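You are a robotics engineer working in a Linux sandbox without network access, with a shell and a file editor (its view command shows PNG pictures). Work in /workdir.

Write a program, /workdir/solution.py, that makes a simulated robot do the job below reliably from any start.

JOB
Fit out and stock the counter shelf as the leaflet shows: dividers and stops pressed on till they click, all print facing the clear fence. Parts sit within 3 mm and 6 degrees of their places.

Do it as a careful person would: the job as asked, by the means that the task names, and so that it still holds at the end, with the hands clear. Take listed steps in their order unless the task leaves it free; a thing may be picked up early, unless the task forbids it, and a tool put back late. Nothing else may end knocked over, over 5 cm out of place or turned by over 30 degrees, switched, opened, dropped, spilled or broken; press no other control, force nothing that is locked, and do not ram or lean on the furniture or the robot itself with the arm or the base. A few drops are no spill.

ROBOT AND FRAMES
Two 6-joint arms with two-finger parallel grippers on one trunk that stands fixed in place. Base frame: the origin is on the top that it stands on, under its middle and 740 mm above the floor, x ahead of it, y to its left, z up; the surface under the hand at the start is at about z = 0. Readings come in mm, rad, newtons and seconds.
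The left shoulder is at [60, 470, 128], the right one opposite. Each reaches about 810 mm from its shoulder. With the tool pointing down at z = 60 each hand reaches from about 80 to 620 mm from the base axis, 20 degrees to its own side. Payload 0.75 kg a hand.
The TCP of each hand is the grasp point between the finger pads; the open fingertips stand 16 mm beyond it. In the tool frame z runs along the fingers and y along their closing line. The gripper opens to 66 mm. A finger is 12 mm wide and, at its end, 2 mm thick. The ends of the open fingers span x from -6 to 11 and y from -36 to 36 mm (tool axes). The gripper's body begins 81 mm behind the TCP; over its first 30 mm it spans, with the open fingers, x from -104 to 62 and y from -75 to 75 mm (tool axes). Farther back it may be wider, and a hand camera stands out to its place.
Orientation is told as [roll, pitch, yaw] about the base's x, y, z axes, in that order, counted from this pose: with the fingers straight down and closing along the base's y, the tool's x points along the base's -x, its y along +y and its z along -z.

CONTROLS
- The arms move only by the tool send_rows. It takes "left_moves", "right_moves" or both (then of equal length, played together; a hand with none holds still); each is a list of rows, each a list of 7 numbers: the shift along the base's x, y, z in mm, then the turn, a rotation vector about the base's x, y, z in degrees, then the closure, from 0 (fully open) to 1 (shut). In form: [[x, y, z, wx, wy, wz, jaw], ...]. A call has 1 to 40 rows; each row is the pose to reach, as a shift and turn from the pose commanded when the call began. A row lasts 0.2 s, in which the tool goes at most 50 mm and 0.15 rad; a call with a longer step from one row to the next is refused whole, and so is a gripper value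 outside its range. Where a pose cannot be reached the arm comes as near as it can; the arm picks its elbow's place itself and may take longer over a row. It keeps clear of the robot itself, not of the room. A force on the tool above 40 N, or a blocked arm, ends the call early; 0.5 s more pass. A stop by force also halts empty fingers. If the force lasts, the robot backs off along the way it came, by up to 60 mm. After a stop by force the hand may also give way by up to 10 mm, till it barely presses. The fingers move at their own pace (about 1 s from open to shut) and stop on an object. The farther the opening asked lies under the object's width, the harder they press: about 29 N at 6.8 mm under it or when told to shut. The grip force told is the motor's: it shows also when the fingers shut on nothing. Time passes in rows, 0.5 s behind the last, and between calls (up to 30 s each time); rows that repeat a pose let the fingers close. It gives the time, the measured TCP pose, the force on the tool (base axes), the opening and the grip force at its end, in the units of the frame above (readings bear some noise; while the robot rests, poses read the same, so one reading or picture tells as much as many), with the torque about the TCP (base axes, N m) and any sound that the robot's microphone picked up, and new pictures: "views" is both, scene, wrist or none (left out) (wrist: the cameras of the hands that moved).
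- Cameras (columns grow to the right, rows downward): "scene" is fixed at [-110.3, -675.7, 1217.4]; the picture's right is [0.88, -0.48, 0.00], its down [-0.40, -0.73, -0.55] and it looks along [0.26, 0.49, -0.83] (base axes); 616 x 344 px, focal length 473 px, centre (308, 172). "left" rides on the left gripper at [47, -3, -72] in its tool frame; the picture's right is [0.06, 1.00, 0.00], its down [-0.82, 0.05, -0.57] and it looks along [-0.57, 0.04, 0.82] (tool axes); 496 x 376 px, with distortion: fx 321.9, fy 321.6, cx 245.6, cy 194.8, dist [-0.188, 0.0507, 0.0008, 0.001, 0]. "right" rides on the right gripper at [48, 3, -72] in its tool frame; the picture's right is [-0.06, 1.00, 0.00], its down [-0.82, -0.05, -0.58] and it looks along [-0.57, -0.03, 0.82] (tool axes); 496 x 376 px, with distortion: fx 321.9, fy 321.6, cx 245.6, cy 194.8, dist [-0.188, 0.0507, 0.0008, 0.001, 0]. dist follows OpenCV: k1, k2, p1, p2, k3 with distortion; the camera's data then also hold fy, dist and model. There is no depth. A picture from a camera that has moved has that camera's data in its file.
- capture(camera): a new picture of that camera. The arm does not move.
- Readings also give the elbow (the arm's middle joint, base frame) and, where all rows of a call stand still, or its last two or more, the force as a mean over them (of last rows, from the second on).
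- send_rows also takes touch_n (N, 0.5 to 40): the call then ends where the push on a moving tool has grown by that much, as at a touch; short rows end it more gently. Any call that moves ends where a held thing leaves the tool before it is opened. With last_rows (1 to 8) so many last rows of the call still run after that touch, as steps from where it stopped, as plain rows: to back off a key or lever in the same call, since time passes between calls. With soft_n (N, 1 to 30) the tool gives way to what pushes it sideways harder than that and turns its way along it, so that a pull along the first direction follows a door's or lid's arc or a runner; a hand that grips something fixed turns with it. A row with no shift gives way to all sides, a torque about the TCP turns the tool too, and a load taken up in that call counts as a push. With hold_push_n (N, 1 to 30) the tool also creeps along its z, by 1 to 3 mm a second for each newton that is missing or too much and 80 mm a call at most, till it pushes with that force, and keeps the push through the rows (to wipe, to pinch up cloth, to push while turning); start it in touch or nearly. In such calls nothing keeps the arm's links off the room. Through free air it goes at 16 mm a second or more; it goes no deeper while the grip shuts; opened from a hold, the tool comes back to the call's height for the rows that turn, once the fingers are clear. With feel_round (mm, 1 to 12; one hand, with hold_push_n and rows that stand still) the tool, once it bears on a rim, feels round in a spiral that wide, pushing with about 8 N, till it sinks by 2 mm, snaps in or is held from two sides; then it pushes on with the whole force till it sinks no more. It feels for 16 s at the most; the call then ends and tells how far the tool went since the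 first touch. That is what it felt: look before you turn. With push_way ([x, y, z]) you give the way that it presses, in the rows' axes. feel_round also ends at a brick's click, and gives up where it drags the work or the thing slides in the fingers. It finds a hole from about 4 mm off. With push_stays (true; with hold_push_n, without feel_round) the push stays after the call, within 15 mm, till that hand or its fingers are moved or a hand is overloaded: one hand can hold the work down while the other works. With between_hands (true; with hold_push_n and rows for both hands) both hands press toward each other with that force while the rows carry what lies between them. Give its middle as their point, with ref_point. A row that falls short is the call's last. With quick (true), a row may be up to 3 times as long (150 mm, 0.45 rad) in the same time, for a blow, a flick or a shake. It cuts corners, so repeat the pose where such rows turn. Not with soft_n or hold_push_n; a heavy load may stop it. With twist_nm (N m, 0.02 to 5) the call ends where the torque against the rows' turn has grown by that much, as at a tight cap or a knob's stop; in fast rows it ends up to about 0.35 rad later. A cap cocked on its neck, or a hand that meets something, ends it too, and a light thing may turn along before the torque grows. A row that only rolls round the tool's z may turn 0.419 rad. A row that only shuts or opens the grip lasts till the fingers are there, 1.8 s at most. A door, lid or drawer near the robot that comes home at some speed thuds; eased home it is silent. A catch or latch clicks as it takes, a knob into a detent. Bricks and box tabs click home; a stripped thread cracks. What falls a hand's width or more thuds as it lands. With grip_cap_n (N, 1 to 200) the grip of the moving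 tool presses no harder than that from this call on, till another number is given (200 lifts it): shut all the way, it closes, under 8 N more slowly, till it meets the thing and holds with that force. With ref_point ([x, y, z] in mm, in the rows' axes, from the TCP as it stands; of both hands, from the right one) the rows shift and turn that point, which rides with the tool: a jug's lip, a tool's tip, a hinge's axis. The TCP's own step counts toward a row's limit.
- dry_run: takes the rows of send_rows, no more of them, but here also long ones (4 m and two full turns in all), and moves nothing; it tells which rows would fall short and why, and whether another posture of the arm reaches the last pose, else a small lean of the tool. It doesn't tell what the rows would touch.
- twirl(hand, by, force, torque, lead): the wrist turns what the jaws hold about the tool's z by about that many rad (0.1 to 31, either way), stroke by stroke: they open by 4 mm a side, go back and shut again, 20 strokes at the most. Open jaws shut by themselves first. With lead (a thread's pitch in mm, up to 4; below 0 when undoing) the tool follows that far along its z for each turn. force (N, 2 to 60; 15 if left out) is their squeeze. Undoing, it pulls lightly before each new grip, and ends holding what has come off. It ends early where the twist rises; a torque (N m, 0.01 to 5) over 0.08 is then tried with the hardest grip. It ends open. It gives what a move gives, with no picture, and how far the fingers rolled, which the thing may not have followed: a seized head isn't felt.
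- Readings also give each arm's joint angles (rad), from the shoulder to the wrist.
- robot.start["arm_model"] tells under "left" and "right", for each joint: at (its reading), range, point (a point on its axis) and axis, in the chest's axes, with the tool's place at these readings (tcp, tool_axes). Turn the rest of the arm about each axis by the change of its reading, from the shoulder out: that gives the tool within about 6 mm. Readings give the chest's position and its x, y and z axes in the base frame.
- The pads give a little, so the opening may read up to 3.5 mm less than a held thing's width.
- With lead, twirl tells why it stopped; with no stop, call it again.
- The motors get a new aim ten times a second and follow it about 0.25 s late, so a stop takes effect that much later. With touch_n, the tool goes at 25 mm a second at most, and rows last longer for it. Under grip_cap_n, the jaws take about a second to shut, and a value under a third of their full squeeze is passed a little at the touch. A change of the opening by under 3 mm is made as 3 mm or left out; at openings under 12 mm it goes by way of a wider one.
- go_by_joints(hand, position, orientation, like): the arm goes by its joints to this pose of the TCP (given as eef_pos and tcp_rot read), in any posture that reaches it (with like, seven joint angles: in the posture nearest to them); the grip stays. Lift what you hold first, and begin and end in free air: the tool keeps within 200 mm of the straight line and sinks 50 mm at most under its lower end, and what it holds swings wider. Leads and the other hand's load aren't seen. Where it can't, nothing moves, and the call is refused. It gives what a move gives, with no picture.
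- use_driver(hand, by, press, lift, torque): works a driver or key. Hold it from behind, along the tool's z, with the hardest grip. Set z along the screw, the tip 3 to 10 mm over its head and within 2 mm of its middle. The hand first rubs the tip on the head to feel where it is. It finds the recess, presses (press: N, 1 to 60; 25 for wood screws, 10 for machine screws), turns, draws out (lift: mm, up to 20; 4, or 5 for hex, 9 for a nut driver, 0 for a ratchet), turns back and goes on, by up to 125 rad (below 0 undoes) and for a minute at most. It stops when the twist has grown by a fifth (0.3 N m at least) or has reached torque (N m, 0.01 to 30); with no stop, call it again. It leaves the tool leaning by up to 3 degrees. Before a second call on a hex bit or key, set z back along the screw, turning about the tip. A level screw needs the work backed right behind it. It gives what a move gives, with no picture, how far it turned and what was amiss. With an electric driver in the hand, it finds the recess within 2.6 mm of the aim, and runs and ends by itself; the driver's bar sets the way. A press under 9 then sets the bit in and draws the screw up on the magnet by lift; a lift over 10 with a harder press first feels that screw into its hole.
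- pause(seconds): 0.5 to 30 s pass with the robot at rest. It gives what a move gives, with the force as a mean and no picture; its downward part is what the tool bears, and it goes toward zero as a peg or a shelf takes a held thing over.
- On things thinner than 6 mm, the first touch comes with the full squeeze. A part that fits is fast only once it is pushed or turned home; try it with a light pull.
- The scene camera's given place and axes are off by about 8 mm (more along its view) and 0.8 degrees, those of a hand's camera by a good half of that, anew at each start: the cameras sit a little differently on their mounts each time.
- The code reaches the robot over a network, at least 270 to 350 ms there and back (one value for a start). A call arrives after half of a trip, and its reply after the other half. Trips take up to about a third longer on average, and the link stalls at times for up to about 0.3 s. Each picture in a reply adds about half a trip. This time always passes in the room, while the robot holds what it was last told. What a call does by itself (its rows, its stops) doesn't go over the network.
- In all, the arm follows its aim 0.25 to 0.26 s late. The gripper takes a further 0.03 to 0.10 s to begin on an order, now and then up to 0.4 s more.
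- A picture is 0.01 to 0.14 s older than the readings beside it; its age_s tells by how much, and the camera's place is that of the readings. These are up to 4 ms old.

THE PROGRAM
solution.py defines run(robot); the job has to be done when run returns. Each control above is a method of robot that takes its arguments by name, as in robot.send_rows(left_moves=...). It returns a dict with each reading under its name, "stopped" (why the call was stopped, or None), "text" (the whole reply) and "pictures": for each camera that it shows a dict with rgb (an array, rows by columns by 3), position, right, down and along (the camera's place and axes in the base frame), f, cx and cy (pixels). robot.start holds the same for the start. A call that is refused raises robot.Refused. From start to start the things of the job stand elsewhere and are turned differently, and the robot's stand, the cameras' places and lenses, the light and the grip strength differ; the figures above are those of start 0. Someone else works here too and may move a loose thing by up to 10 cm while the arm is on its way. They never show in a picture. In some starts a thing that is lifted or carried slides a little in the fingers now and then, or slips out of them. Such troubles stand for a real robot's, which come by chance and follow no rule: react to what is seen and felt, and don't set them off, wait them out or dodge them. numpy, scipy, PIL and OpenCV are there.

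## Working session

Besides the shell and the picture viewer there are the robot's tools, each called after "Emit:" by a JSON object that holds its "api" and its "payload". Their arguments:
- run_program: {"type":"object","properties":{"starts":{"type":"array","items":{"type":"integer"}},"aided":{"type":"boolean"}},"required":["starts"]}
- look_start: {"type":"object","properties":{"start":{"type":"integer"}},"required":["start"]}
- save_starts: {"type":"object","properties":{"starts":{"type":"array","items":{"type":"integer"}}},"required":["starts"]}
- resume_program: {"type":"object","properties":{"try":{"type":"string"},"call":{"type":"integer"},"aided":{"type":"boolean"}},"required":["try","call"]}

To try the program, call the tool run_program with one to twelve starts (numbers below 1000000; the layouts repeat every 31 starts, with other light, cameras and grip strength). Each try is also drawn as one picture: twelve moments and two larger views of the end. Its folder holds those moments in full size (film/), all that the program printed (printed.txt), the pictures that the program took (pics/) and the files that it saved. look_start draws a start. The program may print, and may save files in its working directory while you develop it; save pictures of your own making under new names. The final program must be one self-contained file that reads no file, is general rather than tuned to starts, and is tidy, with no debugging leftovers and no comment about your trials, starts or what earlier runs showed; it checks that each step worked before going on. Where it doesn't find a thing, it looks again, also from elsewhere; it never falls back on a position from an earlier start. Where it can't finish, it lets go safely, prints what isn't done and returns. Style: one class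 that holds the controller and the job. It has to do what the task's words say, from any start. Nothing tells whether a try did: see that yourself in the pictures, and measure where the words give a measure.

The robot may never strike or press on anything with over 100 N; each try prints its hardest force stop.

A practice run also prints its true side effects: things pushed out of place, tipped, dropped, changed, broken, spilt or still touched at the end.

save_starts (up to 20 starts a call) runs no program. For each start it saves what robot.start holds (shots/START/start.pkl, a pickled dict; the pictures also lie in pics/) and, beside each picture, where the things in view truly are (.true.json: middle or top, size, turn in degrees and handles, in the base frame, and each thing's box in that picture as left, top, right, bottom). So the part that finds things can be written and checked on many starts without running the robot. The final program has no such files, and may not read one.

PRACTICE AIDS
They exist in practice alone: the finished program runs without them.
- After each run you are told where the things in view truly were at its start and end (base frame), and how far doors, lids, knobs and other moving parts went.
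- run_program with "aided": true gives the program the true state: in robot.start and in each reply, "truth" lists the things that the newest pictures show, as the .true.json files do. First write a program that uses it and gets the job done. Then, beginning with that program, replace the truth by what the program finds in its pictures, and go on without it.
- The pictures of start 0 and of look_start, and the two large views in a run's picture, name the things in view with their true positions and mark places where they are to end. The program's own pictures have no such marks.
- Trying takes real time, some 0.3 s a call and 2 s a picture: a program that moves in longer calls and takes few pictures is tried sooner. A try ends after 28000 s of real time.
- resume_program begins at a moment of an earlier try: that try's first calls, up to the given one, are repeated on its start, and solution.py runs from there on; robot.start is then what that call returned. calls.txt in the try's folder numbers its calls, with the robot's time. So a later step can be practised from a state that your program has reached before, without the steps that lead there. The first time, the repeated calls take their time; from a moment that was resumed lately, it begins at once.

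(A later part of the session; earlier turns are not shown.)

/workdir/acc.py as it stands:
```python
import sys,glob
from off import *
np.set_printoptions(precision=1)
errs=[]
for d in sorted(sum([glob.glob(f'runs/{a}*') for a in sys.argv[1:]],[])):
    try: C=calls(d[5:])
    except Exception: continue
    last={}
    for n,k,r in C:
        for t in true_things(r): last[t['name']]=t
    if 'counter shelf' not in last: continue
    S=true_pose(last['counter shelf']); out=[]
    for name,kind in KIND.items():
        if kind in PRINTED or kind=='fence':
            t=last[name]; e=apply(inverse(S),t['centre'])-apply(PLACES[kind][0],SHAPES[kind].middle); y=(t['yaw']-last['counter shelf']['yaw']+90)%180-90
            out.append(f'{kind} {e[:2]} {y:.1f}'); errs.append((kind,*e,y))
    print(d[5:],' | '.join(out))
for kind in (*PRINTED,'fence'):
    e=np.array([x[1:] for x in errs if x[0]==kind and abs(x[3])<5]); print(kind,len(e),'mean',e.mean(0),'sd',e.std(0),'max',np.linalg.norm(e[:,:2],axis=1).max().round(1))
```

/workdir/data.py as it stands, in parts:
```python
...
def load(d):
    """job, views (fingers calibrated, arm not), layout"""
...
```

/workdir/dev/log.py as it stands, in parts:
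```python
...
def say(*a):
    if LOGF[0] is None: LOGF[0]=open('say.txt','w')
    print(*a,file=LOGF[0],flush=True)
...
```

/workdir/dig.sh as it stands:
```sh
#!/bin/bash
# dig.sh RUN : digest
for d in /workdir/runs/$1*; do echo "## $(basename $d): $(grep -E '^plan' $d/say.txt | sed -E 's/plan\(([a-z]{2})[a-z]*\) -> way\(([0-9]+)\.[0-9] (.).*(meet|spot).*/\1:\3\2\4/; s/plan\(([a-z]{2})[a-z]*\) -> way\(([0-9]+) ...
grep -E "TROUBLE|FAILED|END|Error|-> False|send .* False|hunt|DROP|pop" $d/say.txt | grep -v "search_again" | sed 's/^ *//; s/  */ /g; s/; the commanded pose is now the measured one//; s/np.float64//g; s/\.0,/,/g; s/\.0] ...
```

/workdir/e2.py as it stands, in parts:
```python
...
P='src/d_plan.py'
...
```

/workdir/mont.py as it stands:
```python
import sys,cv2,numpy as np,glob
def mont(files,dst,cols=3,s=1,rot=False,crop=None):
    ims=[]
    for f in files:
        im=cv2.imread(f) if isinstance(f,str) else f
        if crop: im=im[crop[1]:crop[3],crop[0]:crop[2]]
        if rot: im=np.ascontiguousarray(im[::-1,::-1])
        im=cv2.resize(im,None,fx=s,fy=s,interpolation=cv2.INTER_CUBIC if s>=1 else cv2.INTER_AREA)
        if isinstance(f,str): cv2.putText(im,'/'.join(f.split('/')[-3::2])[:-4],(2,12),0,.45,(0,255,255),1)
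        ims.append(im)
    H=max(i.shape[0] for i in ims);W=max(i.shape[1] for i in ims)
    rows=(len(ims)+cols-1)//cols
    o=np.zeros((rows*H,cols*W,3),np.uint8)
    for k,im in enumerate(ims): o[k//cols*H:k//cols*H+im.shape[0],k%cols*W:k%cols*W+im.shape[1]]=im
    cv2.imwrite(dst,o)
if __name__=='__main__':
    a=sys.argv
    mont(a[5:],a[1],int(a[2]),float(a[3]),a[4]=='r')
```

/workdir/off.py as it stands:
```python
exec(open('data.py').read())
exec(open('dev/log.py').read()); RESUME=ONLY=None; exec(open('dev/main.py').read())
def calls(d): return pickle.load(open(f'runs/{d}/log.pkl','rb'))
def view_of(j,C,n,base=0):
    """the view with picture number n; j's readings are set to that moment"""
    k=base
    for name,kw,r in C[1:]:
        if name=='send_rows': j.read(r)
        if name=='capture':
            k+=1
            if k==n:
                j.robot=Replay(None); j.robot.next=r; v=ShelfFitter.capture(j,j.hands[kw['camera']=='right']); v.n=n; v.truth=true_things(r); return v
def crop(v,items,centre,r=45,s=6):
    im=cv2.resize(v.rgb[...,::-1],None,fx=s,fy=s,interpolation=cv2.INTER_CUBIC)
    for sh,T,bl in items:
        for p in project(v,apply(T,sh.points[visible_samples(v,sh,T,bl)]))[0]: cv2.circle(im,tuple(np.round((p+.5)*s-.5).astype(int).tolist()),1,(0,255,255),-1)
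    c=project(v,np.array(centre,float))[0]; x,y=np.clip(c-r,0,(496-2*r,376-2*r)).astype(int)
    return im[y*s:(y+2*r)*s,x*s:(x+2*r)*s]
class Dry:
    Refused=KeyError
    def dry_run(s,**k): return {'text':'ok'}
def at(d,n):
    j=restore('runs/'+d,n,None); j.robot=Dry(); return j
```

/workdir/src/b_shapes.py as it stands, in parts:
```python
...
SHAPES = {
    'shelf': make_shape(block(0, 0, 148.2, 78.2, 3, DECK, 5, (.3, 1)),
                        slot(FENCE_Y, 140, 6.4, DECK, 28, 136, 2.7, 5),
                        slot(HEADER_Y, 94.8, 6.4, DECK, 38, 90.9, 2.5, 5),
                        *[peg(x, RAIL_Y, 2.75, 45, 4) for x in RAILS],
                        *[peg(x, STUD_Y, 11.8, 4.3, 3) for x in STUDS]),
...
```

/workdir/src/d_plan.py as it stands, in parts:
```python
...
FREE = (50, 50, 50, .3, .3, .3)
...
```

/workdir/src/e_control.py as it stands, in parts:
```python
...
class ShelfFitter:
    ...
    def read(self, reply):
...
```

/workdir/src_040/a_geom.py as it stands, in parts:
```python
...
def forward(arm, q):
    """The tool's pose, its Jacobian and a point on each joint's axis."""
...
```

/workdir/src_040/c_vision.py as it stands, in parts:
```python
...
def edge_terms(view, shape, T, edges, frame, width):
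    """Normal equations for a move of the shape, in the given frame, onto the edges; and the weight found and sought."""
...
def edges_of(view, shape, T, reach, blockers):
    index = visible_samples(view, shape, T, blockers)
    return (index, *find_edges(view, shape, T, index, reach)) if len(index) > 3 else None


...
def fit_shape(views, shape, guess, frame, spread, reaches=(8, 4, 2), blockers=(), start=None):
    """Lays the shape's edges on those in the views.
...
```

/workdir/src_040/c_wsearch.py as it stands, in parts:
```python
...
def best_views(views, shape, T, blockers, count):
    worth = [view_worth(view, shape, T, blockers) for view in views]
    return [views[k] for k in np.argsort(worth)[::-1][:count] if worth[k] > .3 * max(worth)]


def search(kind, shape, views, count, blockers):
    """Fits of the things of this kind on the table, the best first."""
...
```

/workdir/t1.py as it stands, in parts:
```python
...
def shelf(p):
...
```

```bash
cd /workdir; ./dig.sh 045 14 170; python3 acc.py 045 | tail -5;  tail -60 runs/045_start51/say.txt | cut -c1-170
```

```text
## 045_start47: st:l8H st:l8H st:l9H di:l0 di:l20H di:l0 di:l0 fe:r14H gr:r2 bl:r0 re:r0 he:r0 
refit stop v63r 0.36/77 [-1.9 -1.7 2.1] [ 0.2 -0.5 -0.1] FAILED
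refit stop v63r 0.40/78 [-1.7 -1.6 3.6] [ 1.7 -1.6 0.6] FAILED
refit stop v73r 0.32/203 [-1.1 -1.6 -4.6] [ 2.8 -3.4 0.5] FAILED
sits_right(green [-79 -33 18] ) -> False [ 3.1 0.5 -1.3] true [-77.2 -32.5 52. ] yaw -1 tilt 0
enter(right [ 0 67 18] 0) -> False
END {} 768 157 1475.6
## 045_start51: st:r8S st:r7S st:l8H st:l8H st:l8H di:l8S di:r0 di:l2 di:l5 di:l19S di:l19S di:l19S di:l19S di:l19S di:l19S di:l19S di:l19S di:l19S di:l19S di:l19S di:l19S 
send right False stopped in row 2 (right hand): the held thing left the tool None [ 0.5 -0.6 -0.2] #119
END {'divider': 1, 'fence': 1, 'green': 1, 'blue': 1, 'red': 1, 'header': 1} 603 132 1081.7
## 045_start60: st:l8H st:r10S st:l5 st:r19H st:l24S st:r8H di:l20H di:l0 di:l0 di:l0 fe:r11 bl:r0 re:r2 gr:r47S gr:l0 he:r17H 
refit shelf v54r 0.14/335 [-5.5 5.4 1.6] [-0.4 -0.2 0.4] FAILED
TROUBLE the shelf is not where it was
hunt hunt55.pkl shelf [269.3 11.1 0. ] 10s [([189, 14, 22], 0, (0.48), 3471)] TRUE [([177, 10, 19], 0)]
TROUBLE the shelf was not found
hunt hunt58.pkl shelf [285.6 -30.3 0. ] 7s [([190, 14, 23], 0, (0.54), 3053)] TRUE [([177, 10, 19], 0)]
refit stop v70r 0.28/47 [ 0.2 -0.4 1.5] [-1.4 -1.1 -0. ] FAILED
refit green v140r 0.28/116 [-0.7 -0.1 -2.4] [-0.2 1.7 0.2] FAILED
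refit green v140r 0.37/125 [ 4.3 1.2 -6.7] [0.1 3.9 0.1] FAILED
refit green v140r 0.39/132 [ 6. 1.1 -6.9] [-0.2 4.7 0.2] FAILED
enter(left [ 0 67 18] 0) -> False
enter(left [ 0 67 18] 1) -> False
push_home(left [ 0 67 18] view165) -> False
END {} 1007 178 1767.3
## 045_start61: st:l10H st:l8H st:l19H di:l10S di:r5 di:l0 di:l0 di:l0 fe:r26S fe:r14H gr:r8S gr:l0 bl:r8S bl:l0 re:r9S re:l2 he:r0 
enter(right [10 1 18] 0) -> False
enter(right [-79 1 18] 0) -> False
END {} 950 168 1552.2
## 045_start62: st:l8H st:l8H st:l9H di:l8S di:r0 di:l8S di:r0 di:l0 di:l0 fe:r10 bl:r0 gr:r0 re:r0 he:r0 he:r0 he:r0 
enter(right [ 0 67 18] 0) -> False
register(view145 shelf) -> False 0.39/990
refit header v146r 0.35/91 [-0.7 0.7 0.1] [ 0.8 1.1 -0.5] FAILED
push_home(right [ 0 67 18] view143) -> False
push_home(right [ 0 67 18] view147) -> False
enter(right [ 0 67 18] 0) -> False
enter(right [ 0 67 18] 1) -> False
enter(right [ 0 67 18] -1) -> False
TROUBLE the header does not go home
push_home(right [ 0 67 18] view160) -> False
sits_right(header [ 0 67 18] ) -> False [ 4.8 -2.1 0.7] true [ 0. 68. 86.] yaw 0 tilt 2
TROUBLE the header does not sit right
enter(right [ 0 67 18] 0) -> False
END {} 942 186 1608.9
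## 045_start70: st:l8H st:r8H st:l9H di:l8S di:r0 di:l8S di:r0 di:l8S di:r0 di:l0 fe:r10 bl:r0 re:r0 gr:r30S gr:l0 he:r0 
push_home(right [ 0 67 18] view146) -> False
END {} 861 159 1512.5
## 045_start71: st:l8H st:l8H st:r8H di:l20H di:l20H di:l0 di:l0 fe:r10 gr:r0 re:r0 bl:r54S bl:l0 bl:l0 bl:l8S bl:l0 he:r0 
send right False None None [ 0. -0.4 1.1] OOR #789
refit blue v130r 0.12/91 [0.2 2.3 0.1] [ 1.2 -0.4 0.4] FAILED
refit blue v130r 0.26/90 [ 0.3 6.9 -0.3] [ 5.3 -0.2 -0.3] FAILED
refit blue v130r 0.25/92 [ 0.2 7.2 -3. ] [ 5.7 -0.3 -0. ] FAILED
refit blue v131l 0.19/139 [13.2 6.4 -0.1] [-0.1 -0.3 3.4] FAILED
TROUBLE the blue is not where it was
register(view132 shelf) -> False 0.00/0
hunt hunt132.pkl blue [389.9 153.2 0. ] 13s [([406, 161, 47], 0, (0.82), 558), ([406, 161, 47], 0, (0.82), 558), ([406, 161, 44], 0, (0.4), 558)] TRUE [([406, 162, 45], 0
TROUBLE the left hand has not got through
enter(right [ 0 67 18] 0) -> False
push_home(right [ 0 67 18] view157) -> False
push_home(right [ 0 67 18] view161) -> False
END {} 981 174 1662.4
## 045_start74: st:l25S st:r9H st:l10H st:l21S st:l9H di:l0 di:l8S di:r0 di:l0 di:l0 fe:r10 gr:r0 re:r8S re:l0 re:l0 bl:l0 he:r66H he:l29H 
refit red v126l 0.24/115 [ 1.7 7.2 -3.3] [ 0.1 -0.1 -0.1] FAILED
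TROUBLE the red is not where it was
hunt hunt127.pkl red [299.5 0.9 0. ] 11s [([298, -57, 40], 1, (0.63), 516), ([297, -57, 40], 1, (0.63), 516), ([297, -57, 40], 1, (0.63), 516)] TRUE [([300, -59, 38], 0)]
enter(right [ 0 67 18] 0) -> False
push_home(right [ 0 67 18] view167) -> False
END {} 833 180 1621.4
green 7 mean [ 0.7 -0.  -0.   0. ] sd [0.6 0.5 0.  0.5] max 1.8
blue 7 mean [-0.1 -0.1 -0.   0. ] sd [0.3 0.6 0.  0. ] max 1.1
red 7 mean [-0.9 -0.4  0.5  0.1] sd [0.5 0.5 0.  0.3] max 2.0
header 7 mean [ 0.4 -0.5  0.5  0. ] sd [0.4 1.  0.  0. ] max 2.0
fence 7 mean [-0.2  0.1 -0.   0. ] sd [0.6 0.3 0.  0. ] max 1.0
  refit divider v108l 0.51/70 [-0.1 -0.1  0.8] [-0.   0.5 -0.1] 
== divider #461
plan(divider) -> way(19.2 leftg(x0 c0.0) spot[270  30   0])
pick_up(left divider g(x0 c0.0)) #461 t879 r500
  refit divider v109l 0.94/124 [ 0.2  0.8 -0.1] [-0.2  0.   0.1] 
  refit divider v110l 0.79/124 [ 0.1 -0.1  0.7] [-0.1  0.1 -0.1] 
set_down(left [270  30   0]) #471 t893 r504
  refit divider v111l 0.52/69 [-0.   0.1  0. ] [0.2 0.1 0. ] 
== divider #478
plan(divider) -> way(19.2 leftg(x0 c0.0) spot[270  30   0])
pick_up(left divider g(x0 c0.0)) #478 t903 r509
  refit divider v112l 0.94/124 [-0.5  0.3 -0.1] [-0.1 -0.  -0.3] 
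  refit divider v113l 0.80/126 [ 0.6 -0.4  0.3] [-0.1  0.   0.1] 
set_down(left [270  30   0]) #488 t918 r513
  refit divider v114l 0.55/71 [-0.1  0.1  0.3] [0.3 0.3 0.1] 
== divider #495
plan(divider) -> way(19.2 leftg(x0 c0.0) spot[270  30   0])
pick_up(left divider g(x0 c0.0)) #495 t927 r519
  refit divider v115l 0.93/124 [-0.3  0.1 -0.3] [-0.1  0.1 -0.3] 
  refit divider v116l 0.80/124 [ 0.8 -0.3  0.6] [-0.1 -0.  -0. ] 
set_down(left [270  30   0]) #505 t942 r523
  refit divider v117l 0.54/69 [-0.1  0.1  0.3] [0.2 0.3 0.1] 
== divider #512
plan(divider) -> way(19.2 leftg(x0 c0.0) spot[270  30   0])
pick_up(left divider g(x0 c0.0)) #512 t952 r527
  refit divider v118l 0.93/124 [-0.2  0.4 -0.1] [-0.2  0.  -0.2] 
  refit divider v119l 0.80/124 [ 0.2 -0.1  0.7] [-0.1  0.1  0. ] 
set_down(left [270  30   0]) #525 t970 r533
  refit divider v120l 0.56/68 [-0.1 -0.   0.3] [-0.1  0.3 -0. ] 
== divider #532
plan(divider) -> way(19.2 leftg(x0 c0.0) spot[270  30   0])
pick_up(left divider g(x0 c0.0)) #532 t979 r538
  refit divider v121l 0.94/124 [-0.5  0.6 -0.1] [-0.2  0.  -0.3] 
  refit divider v122l 0.78/123 [-0.  -0.1  0.8] [-0.2  0.1 -0.1] 
set_down(left [270  30   0]) #542 t993 r543
  refit divider v123l 0.57/72 [-0.1  0.   0.4] [0.  0.6 0.1] 
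== divider #549
plan(divider) -> way(19.2 leftg(x0 c0.0) spot[270  30   0])
pick_up(left divider g(x0 c0.0)) #549 t1003 r548
  refit divider v124l 0.91/126 [-0.1  0.6 -0.3] [-0.2 -0.  -0.4] 
  refit divider v125l 0.81/124 [ 0.1 -0.   0.2] [ 0.  -0.1  0. ] 
set_down(left [270  30   0]) #561 t1020 r554
  refit divider v126l 0.55/68 [-0.1  0.1  0.2] [0.3 0.3 0. ] 
== divider #568
plan(divider) -> way(19.2 leftg(x0 c0.0) spot[270  30   0])
pick_up(left divider g(x0 c0.0)) #568 t1030 r559
  refit divider v127l 0.92/121 [-0.5 -0.2  0.1] [-0.1 -0.   0.2] 
  refit divider v128l 0.76/124 [0.3 0.1 1. ] [-0.3  0.   0. ] 
set_down(left [270  30   0]) #577 t1043 r563
  refit divider v129l 0.57/71 [-0.1  0.   0.6] [0.  0.5 0. ] 
== divider #584
plan(divider) -> way(19.2 leftg(x0 c0.0) spot[270  30   0])
pick_up(left divider g(x0 c0.0)) #584 t1053 r568
  refit divider v130l 0.93/124 [-0.2  0.3 -0.3] [-0.2  0.   0.2] 
  refit divider v131l 0.73/124 [-0.4  0.1  1.2] [-0.3  0.  -0.1] 
set_down(left [270  30   0]) #594 t1067 r573
  refit divider v132l 0.52/69 [-0.1  0.1  0.2] [0.2 0.3 0. ] 
put_down(left) #601 t1077 r576
put_down(right) #602 t1082 r577
END {'divider': 1, 'fence': 1, 'green': 1, 'blue': 1, 'red': 1, 'header': 1} 603 132 1081.7
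```

```bash
cd /workdir; awk '/^== header/{p=1} p' runs/045_start62/say.txt | sed -E 's/ +/ /g; s/yaw (-?[0-9.]+) F/y\1 F/' | grep -v "register.*True\|refit shelf" | cut -c1-130 | head -120
```

```text
== header #711
 read_print(header) #711 t1197 r666
 refit holder v136r 0.77/434 [-4.3 7.2 3.8] [ 0.3 -0.5 -1.1] 
plan(header) -> way(0.0 rightg(x0 c0.0) > rightg(x0 c0.0))
pick_up(right header g(x0 c0.0)) #713 t1205 r670
 refit holder v137r 0.67/218 [ 4.5 -4.4 -1.6] [ 0.2 -0.4 0.4] 
 refit holder v138r 0.67/230 [0.1 0.5 0.8] [ 0.2 -0.1 -0. ] 
insert(right [ 0 67 18]) #724 t1226 r676
 refit header v139r 0.58/52 [-0. 0.5 -1. ] [ 0.6 -0.2 -0.2] 
 measure None [ -6.7 65.7 130.9] [ 0.8 -0. 0.1] true [ -5. 65. 127.] yaw 1 tilt 1
 refit header v140l 0.84/194 [-0.1 -1.4 -1.9] [-0.9 0.1 -0.2] 
 panel [ -4.9 65.2 129.4] tilt 1.1 true [ -4. 65. 128.] yaw 1 tilt 1
 glide 1 [ 1.2 3. 29.2] y-0.82 F [3.5 4.8 0.3]
 refit header v142r 0.52/221 [-1.5 -7.1 -0.9] [0.5 1.3 0.2] 
 measure view141 [ 7.1 67.8 112.8] [-1.7 0.4 -1. ] true [ 2. 70. 113.] yaw 0 tilt 0
 glide 1 [ 0.7 -0.8 23.9] y0.23 F [-1.7 -1.5 0. ]
 settle 1 [ 0.1 -0.5 23.8] y0.34 F [-0.9 -2.1 -1.7]
 glide 1 [-1.9 0.9 19.3] y-0.27 F [1.3 0.2 6.8]
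 press (7, 0) [-1.9 0.9 19.2] y-0.27 F [ 0.5 1.8 10.1]
 press (7, 2) [-1.9 0.1 19.1] y-0.38 F [-0.5 -0.7 8.2]
 press (7, 3.5) [-0.9 -0.1 19.4] y-0.51 F [-1. -3.1 8. ]
 enter(right [ 0 67 18] 0) -> False
 glide 1 [ 0.3 -0.8 24.1] y0.20 F [ 0. -0.3 -2.6]
 refit header v144r 0.56/202 [ 0.1 -0.6 0.9] [ 0.3 -0.1 0.1] 
 measure view143 [ -0.2 66.2 110. ] [ 0. -0.2 0.1] true [ -6. 68. 110.] yaw 1 tilt 1
 glide 1 [-5.7 1.9 29.1] y-0.28 F [3.2 5.4 0.7]
 settle 8 [-5.8 0.5 28.5] y-0.09 F [ 1.7 0.7 -1.7]
 glide 1 [-5. -0.4 22.2] y0.29 F [0.6 1.8 2.2]
 press (7, 0) [-4.1 -1. 21.7] y0.28 F [1.3 2.5 6. ]
 press (7, 2) [-1.8 -1.8 19.8] y0.43 F [-1.2 -0.9 3.7]
 glide 1 [-0.5 -1. 21.4] y0.25 F [3.5 6.1 5.1]
 glide 1 [ 5.3 3.4 19.6] y-0.38 F [-3.1 -6.3 11.7]
 enter(right [ 0 67 18] 1) -> True
 glide 1 [-0.3 13. 19.1] y-0.91 F [ 0. -7. 30.5]
 register(view145 shelf) -> False 0.39/990
 refit header v146r 0.35/91 [-0.7 0.7 0.1] [ 0.8 1.1 -0.5] FAILED
 refit header v146r 0.48/86 [-0.9 9.2 -1. ] [9.8 1.2 0.1] 
 measure view145 [ -8.3 77.2 103. ] [ 1. 11.1 -0.6] true [ -2. 74. 105.] yaw 1 tilt 2
 push_home(right [ 0 67 18] view143) -> False
 glide 1 [ 1.7 0.6 17.1] y-0.25 F [-3.4 -4.7 2. ]
 refit header v148r 0.53/186 [0.9 1.1 3.5] [ 1.1 -1.2 0.5] 
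 measure view147 [ 0.5 66.9 104.5] [ 0.7 -0.1 0.1] true [ -4. 69. 106.] yaw 1 tilt 2
 glide 1 [ 4.9 -0.7 22.3] y0.15 F [-2.2 -3.8 -1.2]
 settle 8 [ 2. 1.2 27.5] y0.14 F [1.4 1.3 0.5]
 glide 1 [ 3.5 -1.6 21.3] y0.01 F [ 0.1 -2.2 -0.9]
 press (7, 0) [ 3.6 -2.2 21.2] y-0.06 F [-0.6 -1.3 -0.2]
 press (7, 2) [ 4.7 -2.3 20.2] y-0.19 F [-1.1 -0.3 1.1]
 glide 1 [-1.2 0.7 19. ] y-0.07 F [-4.2 -8.2 4.3]
 glide 1 [-9.4 -1.2 18.4] y0.65 F [ 2.4 6.4 10.6]
 enter(right [ 0 67 18] -1) -> True
 glide 1 [-11.7 -0.8 17.8] y0.68 F [ 0.2 4.3 31.3]
 refit header v150r 0.53/179 [ 0.6 -3.2 2. ] [-2.2 -0.6 0.1] 
 measure view149 [ -6.6 65. 104.9] [1.1 0.1 0.5] true [-11. 67. 105.] yaw 1 tilt 3
 push_home(right [ 0 67 18] view147) -> False
 glide 1 [ 3.9 -1.3 21.4] y-0.24 F [-2.3 -3.3 -0.7]
 refit header v152r 0.56/186 [ 0.4 -1.1 0.9] [ 0.3 -0.5 -0.1] 
 measure view151 [ 2. 64.9 106.2] [-0.4 -0.7 -0.2] true [ -2. 68. 107.] yaw 1 tilt 2
 glide 1 [ 1.6 -0.2 22.8] y-0.26 F [-4.2 -5.8 -1.9]
 settle 8 [-2.5 1.5 23.8] y0.06 F [ 1. 0.9 -0.8]
 glide 1 [-1.5 -0.2 19.6] y0.40 F [4.1 6. 5.3]
 press (7, 0) [ 1.8 -2.8 19.5] y0.41 F [-2.3 -3.1 0.4]
 press (7, 2) [ 2.7 -2.1 19.3] y0.30 F [ 0.6 -0.7 4.6]
 press (7, 3.5) [ 4.4 -3.4 19.1] y0.24 F [-0.9 -1.8 3.8]
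 enter(right [ 0 67 18] 0) -> False
 glide 1 [ 3.6 -2.5 23.3] y0.06 F [-3.9 -5.4 -3.4]
 refit header v154r 0.54/215 [ 0.9 -1.4 0.9] [ 0.5 -0.6 0.2] 
 measure view153 [ 3.8 65.5 108.7] [-0.1 -0.6 0. ] true [ -2. 67. 109.] yaw 1 tilt 1
 glide 1 [-5.6 1.3 26.2] y0.11 F [4. 6.4 0.3]
 settle 3 [-3.8 0.1 27.5] y0.02 F [2.9 3.3 0.2]
 glide 1 [-3.7 -0.2 23.3] y0.12 F [4.3 4.3 3.2]
 press (7, 0) [-1.6 -1.7 23.6] y0.22 F [-0.3 0. 0.3]
 press (7, 2) [ 0.1 -2.7 24.7] y-0.16 F [-1.9 -2.4 -2.6]
 press (7, 3.5) [-2.6 -2.2 24.1] y-0.15 F [ 0. -0.3 -0.9]
 enter(right [ 0 67 18] 1) -> False
 glide 1 [-0.4 -0.5 26.4] y0.04 F [-4.3 -5.7 -2.1]
 refit header v156r 0.56/207 [ 0.3 -0. 1.7] [ 0.1 -0.5 -0. ] 
 measure view155 [ -0.9 66.1 113.5] [ 0.4 -0.1 -0.2] true [ -6. 68. 113.] yaw 1 tilt 2
 glide 1 [ 3.2 -0.3 27.7] y0.06 F [-3.4 -6. -3.5]
 settle 8 [ 4.3 -1. 25.1] y0.12 F [-0.5 -1.6 -0.8]
 glide 1 [ 4.3 -1.1 23.4] y0.15 F [3.3 6.6 2.7]
 press (7, 0) [ 5.6 -1.7 23.5] y0.14 F [ 1.4 1.3 -0.3]
 press (7, 2) [ 5.8 -0.9 25.4] y0.02 F [ 0.8 0.6 -0.5]
 press (7, 3.5) [ 4. -1.4 28.7] y-0.04 F [ 0.5 -0.3 0. ]
 enter(right [ 0 67 18] -1) -> False
 glide 1 [-2.8 0.9 26.7] y0.12 F [3.9 6.1 1.6]
 TROUBLE the header does not go home
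recover() #829 t1401 r764
== header #831
plan(header) -> way(0.0 rightg(x-5 c0.0) > rightg(x-5 c0.0))
insert(right [ 0 67 18]) #831 t1404 r766
 refit header v158r 0.49/54 [ 0. -0.9 -0.2] [-0.7 0. 0.1] 
 measure None [ 0. 65.2 129. ] [-0.1 -0.6 0.9] true [ -6. 67. 128.] yaw 1 tilt 1
 refit header v159l 0.82/193 [1.7 6.8 0.2] [ 0.6 -1.6 0. ] 
 panel [ -6.3 66.1 129.6] tilt 1.5 true [ -6. 66. 128.] yaw 1 tilt 1
 glide 1 [ 0.8 -0.3 28.9] y-0.22 F [4. 5.8 1.1]
 refit header v161r 0.75/229 [-0.2 -0.5 -0.8] [0.5 0.3 0.1] 
 measure view160 [ 1.1 66. 113.6] [-0.5 0. -0. ] true [ 1. 66. 114.] yaw 0 tilt 1
 glide 1 [-1.5 0.4 24.1] y0.17 F [3.8 4.6 0.7]
 settle 4 [-0. 0.1 23.3] y0.19 F [1.1 1.9 0.4]
 glide 1 [-3. -0.4 18.8] y0.05 F [2.6 2.3 5.6]
 press (7, 0) [-0.9 -1.4 17.7] y-0.10 F [-1.9 -3.7 1.7]
 press (7, 2) [ 0.4 -0.5 14.9] y-0.31 F [1.8 1.9 8.3]
 enter(right [ 0 67 18] 0) -> True
 glide 1 [-0.9 0.6 9.7] y0.25 F [ 2.2 2.3 10.8]
 refit header v163r 0.72/184 [-0.5 6.5 1.9] [6. 0.3 0.2] 
 measure view162 [-5.5 66.7 95.9] [ 0.2 6.9 -0. ] true [-5. 67. 96.] yaw 0 tilt 7
 push_home(right [ 0 67 18] view160) -> False
 glide 1 [ 0.5 -1.1 24.6] y0.30 F [-3.6 -6.2 -2.5]
 refit header v165r 0.76/228 [ 0.9 -0.7 -0.3] [ 0.2 -0.8 -0.1] 
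 measure view164 [ 0.1 65.9 110.5] [ 0.6 -0.4 0.4] true [ 1. 66. 110.] yaw 0 tilt 0
 glide 1 [-6.1 -0. 24.4] y0.23 F [3.7 7.2 1.6]
 settle 8 [-5.3 0.2 26.2] y0.09 F [2.4 4.6 0.1]
 glide 1 [-4.7 -0.4 20.2] y0.11 F [3.6 6.3 1.4]
 glide 1 [ 0.1 0.1 20.5] y0.17 F [4.2 9.2 1.4]
 glide 1 [ 1. -1. 11.4] y0.23 F [-2.4 -3.9 -1.2]
 enter(right [ 0 67 18] 1) -> True
 glide 1 [ 1.6 -1.4 1. ] y0.23 F [0.6 2.8 5.6]
 refit header v167r 0.67/168 [0.1 0.8 0.8] [ 1. -0.2 0.1] 
 measure view166 [ 1.1 65.6 86.7] [0.3 0.7 0.2] true [ 1. 66. 86.] yaw 0 tilt 1
 push_home(right [ 0 67 18] view164) -> True
```

```bash
cd /workdir; cat > q2.py <<'E'
import sys
from off import *
np.set_printoptions(precision=1,suppress=True,formatter={'float':lambda x:f'{x:6.1f}'})
d,s,a,b=sys.argv[1],int(sys.argv[2]),int(sys.argv[3]),int(sys.argv[4])
C=calls(d); j=at(d,s); h=j.hands[sys.argv[5]=='right']; spring=np.zeros(6)
for n in range(s+1,b):
    name,kw,r=C[n]
    if name!='send_rows': continue
    q0=h.q.copy(); j.read(r); rows=kw.get(h.name+'_moves')
    if rows is None or n<a: continue
    row=np.array(rows[-1][:6]); row[3:]=np.radians(row[3:])
    dq=np.linalg.solve(forward(h.model,(q0+h.q)/2)[1],row); spring+=dq-(h.q-q0)
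    print(n,len(rows),'cmd',1000*dq,'got',1000*(h.q-q0),'spr',1000*spring,'F',h.force)
print(h.q*100)
E
python3 q2.py 045_start62 711 731 770 right
```

```text
733 3 cmd [  32.4   31.1  -11.4  -30.6  -18.7   15.5] got [  22.4    5.2    2.6  -23.7  -19.2    0.6] spr [  10.0   25.9  -14.0   -6.9    0.5   14.9] F [  -1.7   -1.5    0.0]
734 2 cmd [   1.0    1.6    0.1   -2.6   -3.6    5.7] got [   3.2    0.4   -0.2   -4.8   -2.1    1.3] spr [   7.8   27.2  -13.7   -4.7   -1.0   19.3] F [  -0.9   -2.1   -1.7]
735 4 cmd [  -9.1    6.0   27.6    3.8  -21.0    6.0] got [  -0.2    7.2    3.0    0.1  -12.1   10.7] spr [  -1.2   25.9   10.9   -1.0   -9.9   14.6] F [   1.3    0.2    6.8]
736 3 cmd [   0.7   10.4   -3.0    0.3   11.1   -0.3] got [  -0.0   -0.0    0.3    0.0   -0.3   -0.0] spr [  -0.5   36.3    7.6   -0.6    1.6   14.3] F [   0.5    1.8   10.1]
737 14 cmd [   0.0   -0.0    0.4   -0.0   -0.3    0.0] got [  -1.3    0.0    0.2    3.9    1.0    0.5] spr [   0.8   36.2    7.8   -4.5    0.3   13.9] F [  -0.5   -0.7    8.2]
738 14 cmd [  -0.0    0.0    0.3   -0.0   -0.3    0.0] got [   3.2   -1.9    2.4   -6.2    1.3    5.6] spr [  -2.4   38.1    5.7    1.6   -1.3    8.3] F [  -1.0   -3.1    8.0]
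739 1 cmd [   3.1   -9.2  -10.8   -3.9    0.2   12.0] got [  -0.7    3.8   -6.8    2.2    6.1    7.6] spr [   1.4   25.1    1.7   -4.5   -7.2   12.6] F [  -0.5   -1.7    1.4]
740 3 cmd [  -3.1  -25.6  -26.3    1.0   22.2  -29.1] got [   0.1   -0.7  -14.0   -1.2   18.0  -21.2] spr [  -1.9    0.2  -10.6   -2.3   -3.0    4.7] F [   0.0   -0.3   -2.6]
743 4 cmd [ -14.7  -41.7   66.5   26.7  -59.5  -11.3] got [ -14.9  -38.9   49.7   26.1  -57.8   -7.1] spr [  -1.6   -2.6    6.3   -1.6   -4.7    0.5] F [   3.2    5.4    0.7]
744 2 cmd [   0.0    0.0    5.5    1.8    4.2   -4.8] got [  -0.9   -4.3    8.4    0.5    6.3   -7.8] spr [  -0.8    1.7    3.5   -0.4   -6.7    3.4] F [   0.3    1.5   -0.8]
745 2 cmd [  -0.0    0.0    3.3    3.0  -10.9   10.6] got [  -0.7   -0.8    1.5    8.4  -11.1    2.9] spr [  -0.1    2.6    5.3   -5.8   -6.6   11.2] F [   1.8    3.5   -0.3]
746 2 cmd [   0.0    0.0    4.1   -8.1    2.8    0.0] got [   0.4    0.0    2.9   -7.4   -0.5    0.8] spr [  -0.5    2.5    6.5   -6.5   -3.2   10.4] F [   1.0    4.1   -0.3]
747 2 cmd [   8.8   -0.0    1.2   -0.9    0.9   -0.0] got [   0.6    0.8    1.5   -1.8    6.0    1.0] spr [   7.7    1.7    6.2   -5.6   -8.4    9.4] F [   2.3    2.3   -0.5]
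748 2 cmd [   3.1   -0.0    0.0   -1.4   -7.8    0.0] got [   5.1   -1.8    3.4   -7.3  -11.1    2.1] spr [   5.7    3.4    2.9    0.3   -5.1    7.3] F [   3.3    3.8    0.7]
749 2 cmd [  -9.5   -0.0    0.0    7.9    4.4   -8.4] got [  -0.8   -0.8    3.6    9.8   -1.4   -1.0] spr [  -3.0    4.2   -0.7   -1.5    0.7   -0.0] F [   2.5    4.4    0.9]
750 2 cmd [  -2.8   -5.4  -10.7   -5.8    3.7   -2.5] got [  -3.9    0.4   -5.0   -5.4   12.2   -2.4] spr [  -1.9   -1.6   -6.4   -2.0   -7.8   -0.1] F [  -0.7    0.3   -2.8]
751 2 cmd [  -0.0   -0.0   -0.5    8.2   -8.4   -0.1] got [  -1.3   -0.7   -2.6    9.3   -9.8   -0.4] spr [  -0.6   -1.0   -4.3   -3.1   -6.4    0.2] F [   1.7    0.7   -1.7]
752 4 cmd [   9.2   24.8   26.2   -8.5  -13.2    4.9] got [   4.3    0.3   20.2   -5.5  -16.8   -2.5] spr [   4.3   23.5    1.7   -6.1   -2.7    7.6] F [   0.6    1.8    2.2]
753 3 cmd [  -0.0    8.2    1.4   -0.7    7.9    0.0] got [  -0.1    0.5    0.6    0.1    2.4   -0.1] spr [   4.4   31.2    2.5   -7.0    2.7    7.7] F [   1.3    2.5    6.0]
754 14 cmd [   0.0   -0.0    1.6   -0.0   -1.6   -0.0] got [   2.5    1.7    3.2   -5.3    3.7   -0.1] spr [   1.9   29.5    0.9   -1.7   -2.5    7.7] F [  -1.2   -0.9    3.7]
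755 4 cmd [ -20.2  -37.6   36.6    8.7  -23.0  -10.3] got [ -10.7  -22.9   32.3   12.1  -25.0   -8.1] spr [  -7.6   14.7    5.2   -5.1   -0.5    5.5] F [   3.5    6.1    5.1]
756 8 cmd [  24.6   77.5  -67.2  -35.0   50.9   30.3] got [   5.1   42.9  -64.4  -29.3   61.3   16.7] spr [  11.8   49.4    2.4  -10.9  -10.9   19.1] F [  -3.1   -6.3   11.7]
757 7 cmd [  13.7   20.3   47.5   -3.0  -53.0    7.9] got [   3.0   -6.6   14.1  -19.8  -42.8   14.5] spr [  22.5   76.3   35.8    5.9  -21.2   12.5] F [   0.0   -7.0   30.5]
760 1 cmd [ -10.4  -27.1  -23.3  -17.2    7.4    6.3] got [   3.6   -0.7    0.8   -2.7   -4.2    3.7] spr [   8.5   49.8   11.7   -8.6   -9.6   15.1] F [  -2.9   -5.7   15.8]
761 13 cmd [  50.3  150.9 -288.6  -85.4  310.4    1.3] got [  51.3  166.8 -272.2  -90.9  300.9   16.2] spr [   7.5   33.9   -4.7   -3.1   -0.1    0.2] F [  -3.4   -4.7    2.0]
764 4 cmd [   4.6   65.1 -136.0  -13.8  113.7  -10.4] got [   1.9   65.8 -121.3   -8.9  103.7  -13.8] spr [  10.2   33.3  -19.5   -7.9   10.0    3.5] F [  -2.2   -3.8   -1.2]
765 2 cmd [   2.3  -26.0   -5.8   -2.8    3.1   11.9] got [   3.2    3.4  -18.8   -7.5   18.1   -0.3] spr [   9.2    3.9   -6.4   -3.2   -5.0   15.7] F [  -1.8   -2.1   -3.0]
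766 2 cmd [  -0.0   -1.1   -1.7    4.6   -6.4    3.9] got [  -0.2    1.9  -10.9    1.7   -1.0    8.4] spr [   9.5    0.9    2.9   -0.3  -10.4   11.2] F [  -1.0   -2.3   -3.0]
767 2 cmd [   0.1    0.1   12.0    0.2    2.8  -14.9] got [  -0.0    2.8   -5.2    5.6    8.4   -6.9] spr [   9.5   -1.8   20.1   -5.7  -16.1    3.3] F [   0.7    0.4    0.3]
768 2 cmd [  -0.0    0.0    2.9   -8.7   -5.7    2.7] got [   1.0   -1.3   11.1   -7.6  -14.3    0.7] spr [   8.5   -0.4   11.8   -6.8   -7.4    5.2] F [   3.6    5.4    1.0]
769 2 cmd [  -0.0   -6.1    0.4    1.9    6.4   -0.0] got [  -0.1   -2.4    7.0    0.1    1.3    0.4] spr [   8.6   -4.2    5.2   -4.9   -2.3    4.8] F [   4.3    6.8    2.2]
[ 102.5   67.8   72.3   -3.1  190.7  260.4]
```

```bash
cd /workdir; python3 mont.py v/m.png 2 1 4 runs/045_start62/v140.jpg runs/045_start62/v141.jpg runs/045_start62/v142.jpg runs/045_start62/v160.jpg
```

```text
(no output)
```

View /workdir/v/m.png

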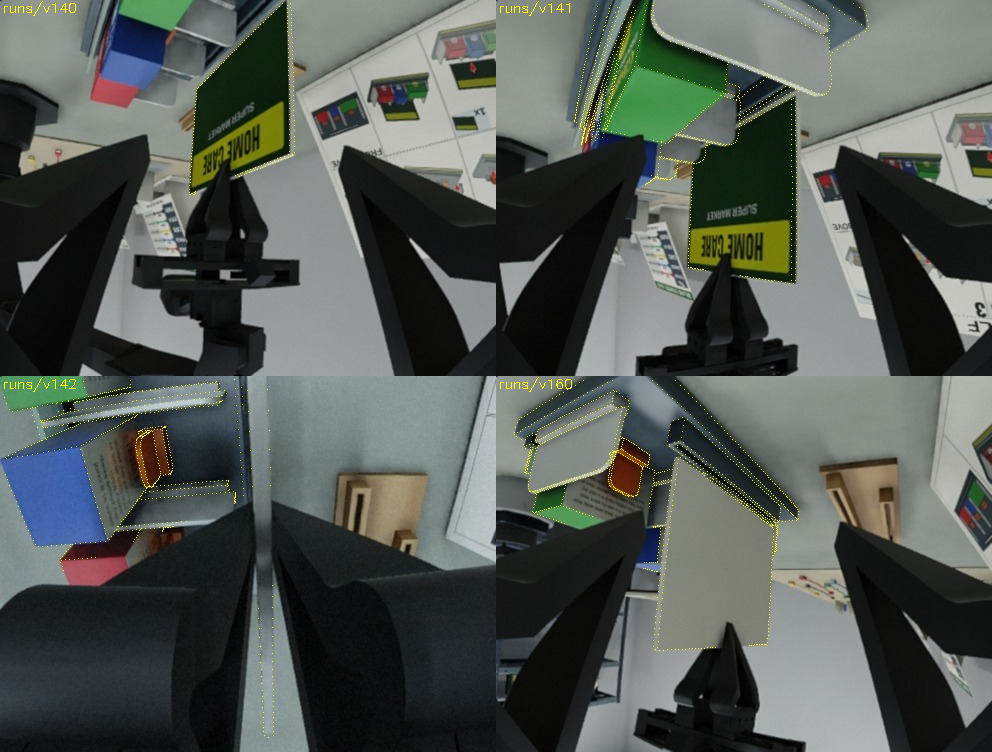

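```bash
cd /workdir; cat > q3.py <<'E'
import re,glob,sys
from off import *
np.set_printoptions(precision=1,suppress=True,formatter={'float':lambda x:f'{x:5.1f}'})
V=r'\[([^\]]*)\]'
for d in sorted(sum([glob.glob(f'runs/{a}*') for a in sys.argv[2:]],[])):
    kind=None; out=[]
    for l in open(d+'/say.txt'):
        if m:=re.match(r'== (\w+)',l): kind=m[1]
        if kind!=sys.argv[1]: continue
        f=lambda s:np.array(s.split(),float)
        if m:=re.search(r'panel '+V+r'.*true '+V,l): e=f(m[1])-f(m[2]); out.append(f'P({e[0]:.0f},{e[1]:.0f},{e[2]:.0f})')
        if m:=re.search(r'measure view(\d+) '+V+' '+V+' true '+V,l): e=f(m[2])-f(m[4]); out.append(f'v{m[1]}({e[0]:.1f},{e[1]:.1f},{e[2]:.0f})')
        if m:=re.search(r'(enter|push_home)\(.*-> (\w)',l): out.append(m[1][0]+m[2])
    print(d[5:],' '.join(out)[:230])
E
python3 q3.py header 044 045; python3 q3.py fence 044 045
```

```text
044_start21 P(0,2,-0) v150(0.9,2.5,-0) eF v152(0.9,2.1,-1) eT v154(0.7,1.4,-1) pT
044_start22 P(-0,1,1) v164(-0.7,-0.3,0) eT v166(-1.3,0.7,1) pT
044_start23 P(-2,1,2) v141(-1.1,0.8,0) eT v143(-0.5,1.0,1) pT
044_start24 P(0,0,1) v166(-1.4,1.2,0) eF v168(0.0,0.4,0) eT v170(-0.7,0.8,1) pT
044_start25 P(1,1,1) v149(0.9,2.0,-1) eF v151(0.7,0.8,0) eT v153(0.5,1.2,0) pT
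044_start26 P(-1,1,0) v151(-0.2,1.2,1) eT v153(0.4,0.7,1) pT
044_start27 P(1,1,0) v144(1.6,1.5,-0) eT v146(2.3,1.9,-1) pF v148(1.1,0.0,-0) eT v150(1.9,0.5,-1) pT
044_start28 P(-1,0,0) v148(-0.1,0.9,1) eF v150(0.3,1.2,2) eF v152(0.0,0.9,1) eF v154(0.0,1.4,2) eF v156(0.4,1.7,2) eT v158(-0.1,1.2,0) pT
045_start47 P(-1,0,1) v146(-0.1,-0.3,0) eF v148(0.1,1.5,-0) eT v150(0.2,-0.3,0) pT
045_start51 
045_start60 P(-1,-2,-2) P(1,2,-1) v161(1.6,2.9,-1) eF v163(2.3,3.5,-2) eF v165(1.4,1.8,-1) eT v167(1.2,0.2,-1) pF v169(1.1,0.6,-1) eT v171(1.4,1.0,-2) pT
045_start61 P(0,1,-0) v159(0.3,0.7,-0) eT v161(0.4,0.9,-1) pT
045_start62 P(-1,0,1) v141(5.1,-2.2,-0) eF v143(5.8,-1.8,0) eT v145(-6.3,3.2,-2) pF v147(4.5,-2.1,-2) eT v149(4.4,-2.0,-0) pF v151(4.0,-3.1,-1) eF v153(5.8,-1.5,-0) eF v155(5.1,-1.9,0) eF P(-0,0,2) v160(0.1,0.0,-0) eT v162(-0.5,-0.3,-0) pF v1
045_start70 P(7,1,-1) v146(-0.9,0.0,0) eT v148(-5.9,1.5,-0) pF v150(-1.6,0.3,1) eT v152(-1.3,1.0,2) pT
045_start71 P(1,1,0) v155(-1.2,0.7,0) eF v157(-4.6,2.1,-0) eT v159(-7.2,4.3,-0) pF v161(0.0,-0.3,0) eT v163(-0.6,0.3,0) pF v165(-0.3,0.5,0) eT v167(-0.5,0.5,1) pT
045_start74 P(-12,1,-3) P(2,0,-3) P(0,1,-0) v165(-0.1,0.7,-0) eF v167(0.3,0.7,-0) eT v169(0.3,0.5,0) pF v171(-0.2,1.5,0) eT v173(0.4,1.7,1) pT
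044_start21 P(-1,-1,-0) P(-1,0,1) v107(-0.9,-0.2,-0) eF v109(-1.0,0.1,-2) eT v111(-0.3,0.1,-1) pT
044_start22 P(-1,1,-0) P(-3,-1,-2) P(-1,-1,0) v114(-1.8,-0.4,-0) eT v116(-1.2,-0.3,-1) pT
044_start23 P(0,-1,-0) v96(-0.2,-0.6,-1) eT v98(0.0,-0.2,0) pT
044_start24 P(-1,-1,-0) v104(-0.1,0.5,0) eT v106(-0.5,-0.9,0) pT
044_start25 P(1,-1,0) v107(-0.3,-0.1,0) eT v109(-0.8,0.3,0) pT
044_start26 P(-0,1,1) v110(0.3,2.4,1) eT v112(0.3,0.2,-0) pT
044_start27 P(1,-0,-1) v104(-0.4,0.0,0) eT v106(0.7,0.6,0) pT
044_start28 P(0,1,2) v106(0.3,-0.9,-0) eT v108(0.5,-0.4,0) pT
045_start47 P(-2,0,-2) P(-0,1,2) v105(0.8,0.4,-1) eT v107(0.7,0.7,-1) pT
045_start51 
045_start60 P(1,-1,1) v114(1.6,0.6,0) eT v116(0.4,0.3,-0) pT
045_start61 P(-4,-1,-2) P(-0,0,2) v112(0.1,2.3,0) eT v114(-0.4,1.7,1) pT
045_start62 P(-0,-0,0) v102(0.0,-0.7,-0) eT v104(-0.1,0.3,-1) pT
045_start70 P(-1,-0,0) v105(-1.3,-0.7,2) eT v107(-0.5,-0.2,0) pT
045_start71 P(-1,-1,-0) v104(-1.0,-0.1,0) eT v106(0.8,1.0,0) pT
045_start74 P(1,-0,0) v107(-0.1,0.3,0) eT v109(-0.7,-0.6,0) pT
```

```bash
cd /workdir; cat > q4.py <<'E'
import glob
from off import *
np.set_printoptions(precision=2,suppress=True)
shape=SHAPES['shelf']; P=shape.points; Tn=shape.tangents
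groups={}
for k,(p,t) in enumerate(zip(P,Tn)):
    if abs(t[0])>.99: key=('x-run',round(p[1],1),round(p[2],1))
    elif abs(t[1])>.99 and (abs(p[1])>55 or abs(p[0])>145): key=('y-run',round(p[0],1),round(p[2],1), 'end' if abs(p[0])>145 else int(np.sign(p[1])))
    else: continue
    groups.setdefault(key,[]).append(k)
acc={k:[np.zeros((3,3)),np.zeros(3),0] for k in groups}
for d in sorted(glob.glob('runs/04[45]*')):
    n=min(int(f.split('state')[1][:-4]) for f in glob.glob(d+'/state*.pkl')); j=at(d[5:],n)
    for v in best_views(j.views,shape,j.shelf.pose,[],12):
        fit=fit_shape([v],shape,j.shelf.pose,j.shelf.pose,FREE,(4,3,2))
        if fit.score<.65: continue
        e=edges_of(v,shape,fit.pose,2,[])
        for key,idx in groups.items():
            m=np.isin(e[0],idx)
            if m.sum()<2: continue
            H,g,_,_=edge_terms(v,shape,fit.pose,tuple(x[m] for x in e),fit.pose,.8)
            acc[key][0]+=H[:3,:3]; acc[key][1]+=g[:3]; acc[key][2]+=1
for key,(H,g,n) in sorted(acc.items(),key=lambda kv:str(kv[0])):
    if n>15 and abs(key[1])>50: print(key,n,np.linalg.solve(H+np.eye(3)*.5,g))
E
python3 q4.py; python3 - <<'E'
import json,glob
f=sorted(glob.glob('/workdir/shots/*/pics/*.true.json'))[0]
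for t in (lambda d:d if isinstance(d,list) else d['things'])(json.load(open(f))):
    if 'header' in t['name'] or 'fence' in t['name'] or 'shelf' in t['name']: print({k:v for k,v in t.items() if k!='box'})
E
```

```text
('x-run', np.float64(-57.8), np.float64(18.0)) 118 [-0.   -0.04  0.4 ]
('x-run', np.float64(-57.8), np.float64(28.0)) 187 [-0.01  0.09  0.1 ]
('x-run', np.float64(-61.5), np.float64(28.0)) 187 [0.02 0.3  0.34]
('x-run', np.float64(-66.9), np.float64(28.0)) 187 [ 0.01 -0.24 -0.44]
('x-run', np.float64(-70.6), np.float64(18.0)) 54 [-0.    0.23 -0.11]
('x-run', np.float64(-70.6), np.float64(28.0)) 187 [-0.02 -0.    0.32]
('x-run', np.float64(-78.2), np.float64(18.0)) 180 [ 0.01 -0.05 -0.  ]
('x-run', np.float64(-78.2), np.float64(3.0)) 50 [-0.    0.03  0.36]
('x-run', np.float64(60.3), np.float64(18.0)) 135 [ 0.   -0.    0.53]
('x-run', np.float64(60.3), np.float64(38.0)) 187 [ 0.01 -0.09  0.15]
('x-run', np.float64(64.2), np.float64(38.0)) 187 [-0.02 -0.41  0.38]
('x-run', np.float64(69.2), np.float64(38.0)) 187 [-0.02  0.27 -0.51]
('x-run', np.float64(73.1), np.float64(18.0)) 35 [-0.   -0.12 -0.05]
('x-run', np.float64(73.1), np.float64(38.0)) 187 [ 0.02 -0.03  0.23]
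('x-run', np.float64(78.2), np.float64(18.0)) 187 [-0.    0.15  0.01]
('x-run', np.float64(78.2), np.float64(3.0)) 28 [-0.   -0.05 -0.49]
('y-run', np.float64(-140.0), np.float64(28.0), -1) 111 [0.04 0.   0.15]
('y-run', np.float64(-148.2), np.float64(18.0), 'end') 155 [-0.05 -0.    0.15]
('y-run', np.float64(-94.8), np.float64(18.0), 1) 34 [ 0.08 -0.    0.54]
('y-run', np.float64(-94.8), np.float64(38.0), 1) 140 [ 0.11  0.   -0.09]
('y-run', np.float64(140.0), np.float64(28.0), -1) 120 [ 0.05 -0.    0.32]
('y-run', np.float64(148.2), np.float64(18.0), 'end') 162 [-0.08  0.    0.47]
('y-run', np.float64(148.2), np.float64(3.0), 'end') 19 [-0.33 -0.   -0.83]
('y-run', np.float64(94.8), np.float64(18.0), 1) 33 [-0.23 -0.    0.25]
('y-run', np.float64(94.8), np.float64(38.0), 1) 143 [-0.02 -0.    0.15]
{'name': 'counter shelf', 'centre': [260.0, -50.0, 19.0], 'size': [296.0, 156.0, 38.0], 'yaw': -90.0, 'tilt': 0, 'foot_top_z': [0.0, 38.0]}
{'name': 'front fence', 'centre': [407.0, -239.0, 25.0], 'size': [270.0, 4.0, 34.0], 'yaw': -90.0, 'tilt': 0, 'foot_top_z': [8.0, 42.0]}
{'name': 'header board', 'centre': [455.0, -239.0, 76.0], 'size': [180.0, 4.0, 135.0], 'yaw': -90.0, 'tilt': 0, 'foot_top_z': [8.0, 143.0]}
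{'name': 'counter shelf leaflet', 'centre': [597.0, 58.0, 133.0], 'size': [420.0, 193.0, 265.0], 'yaw': -90.0, 'tilt': 0, 'foot_top_z': [0.0, 265.0]}
```

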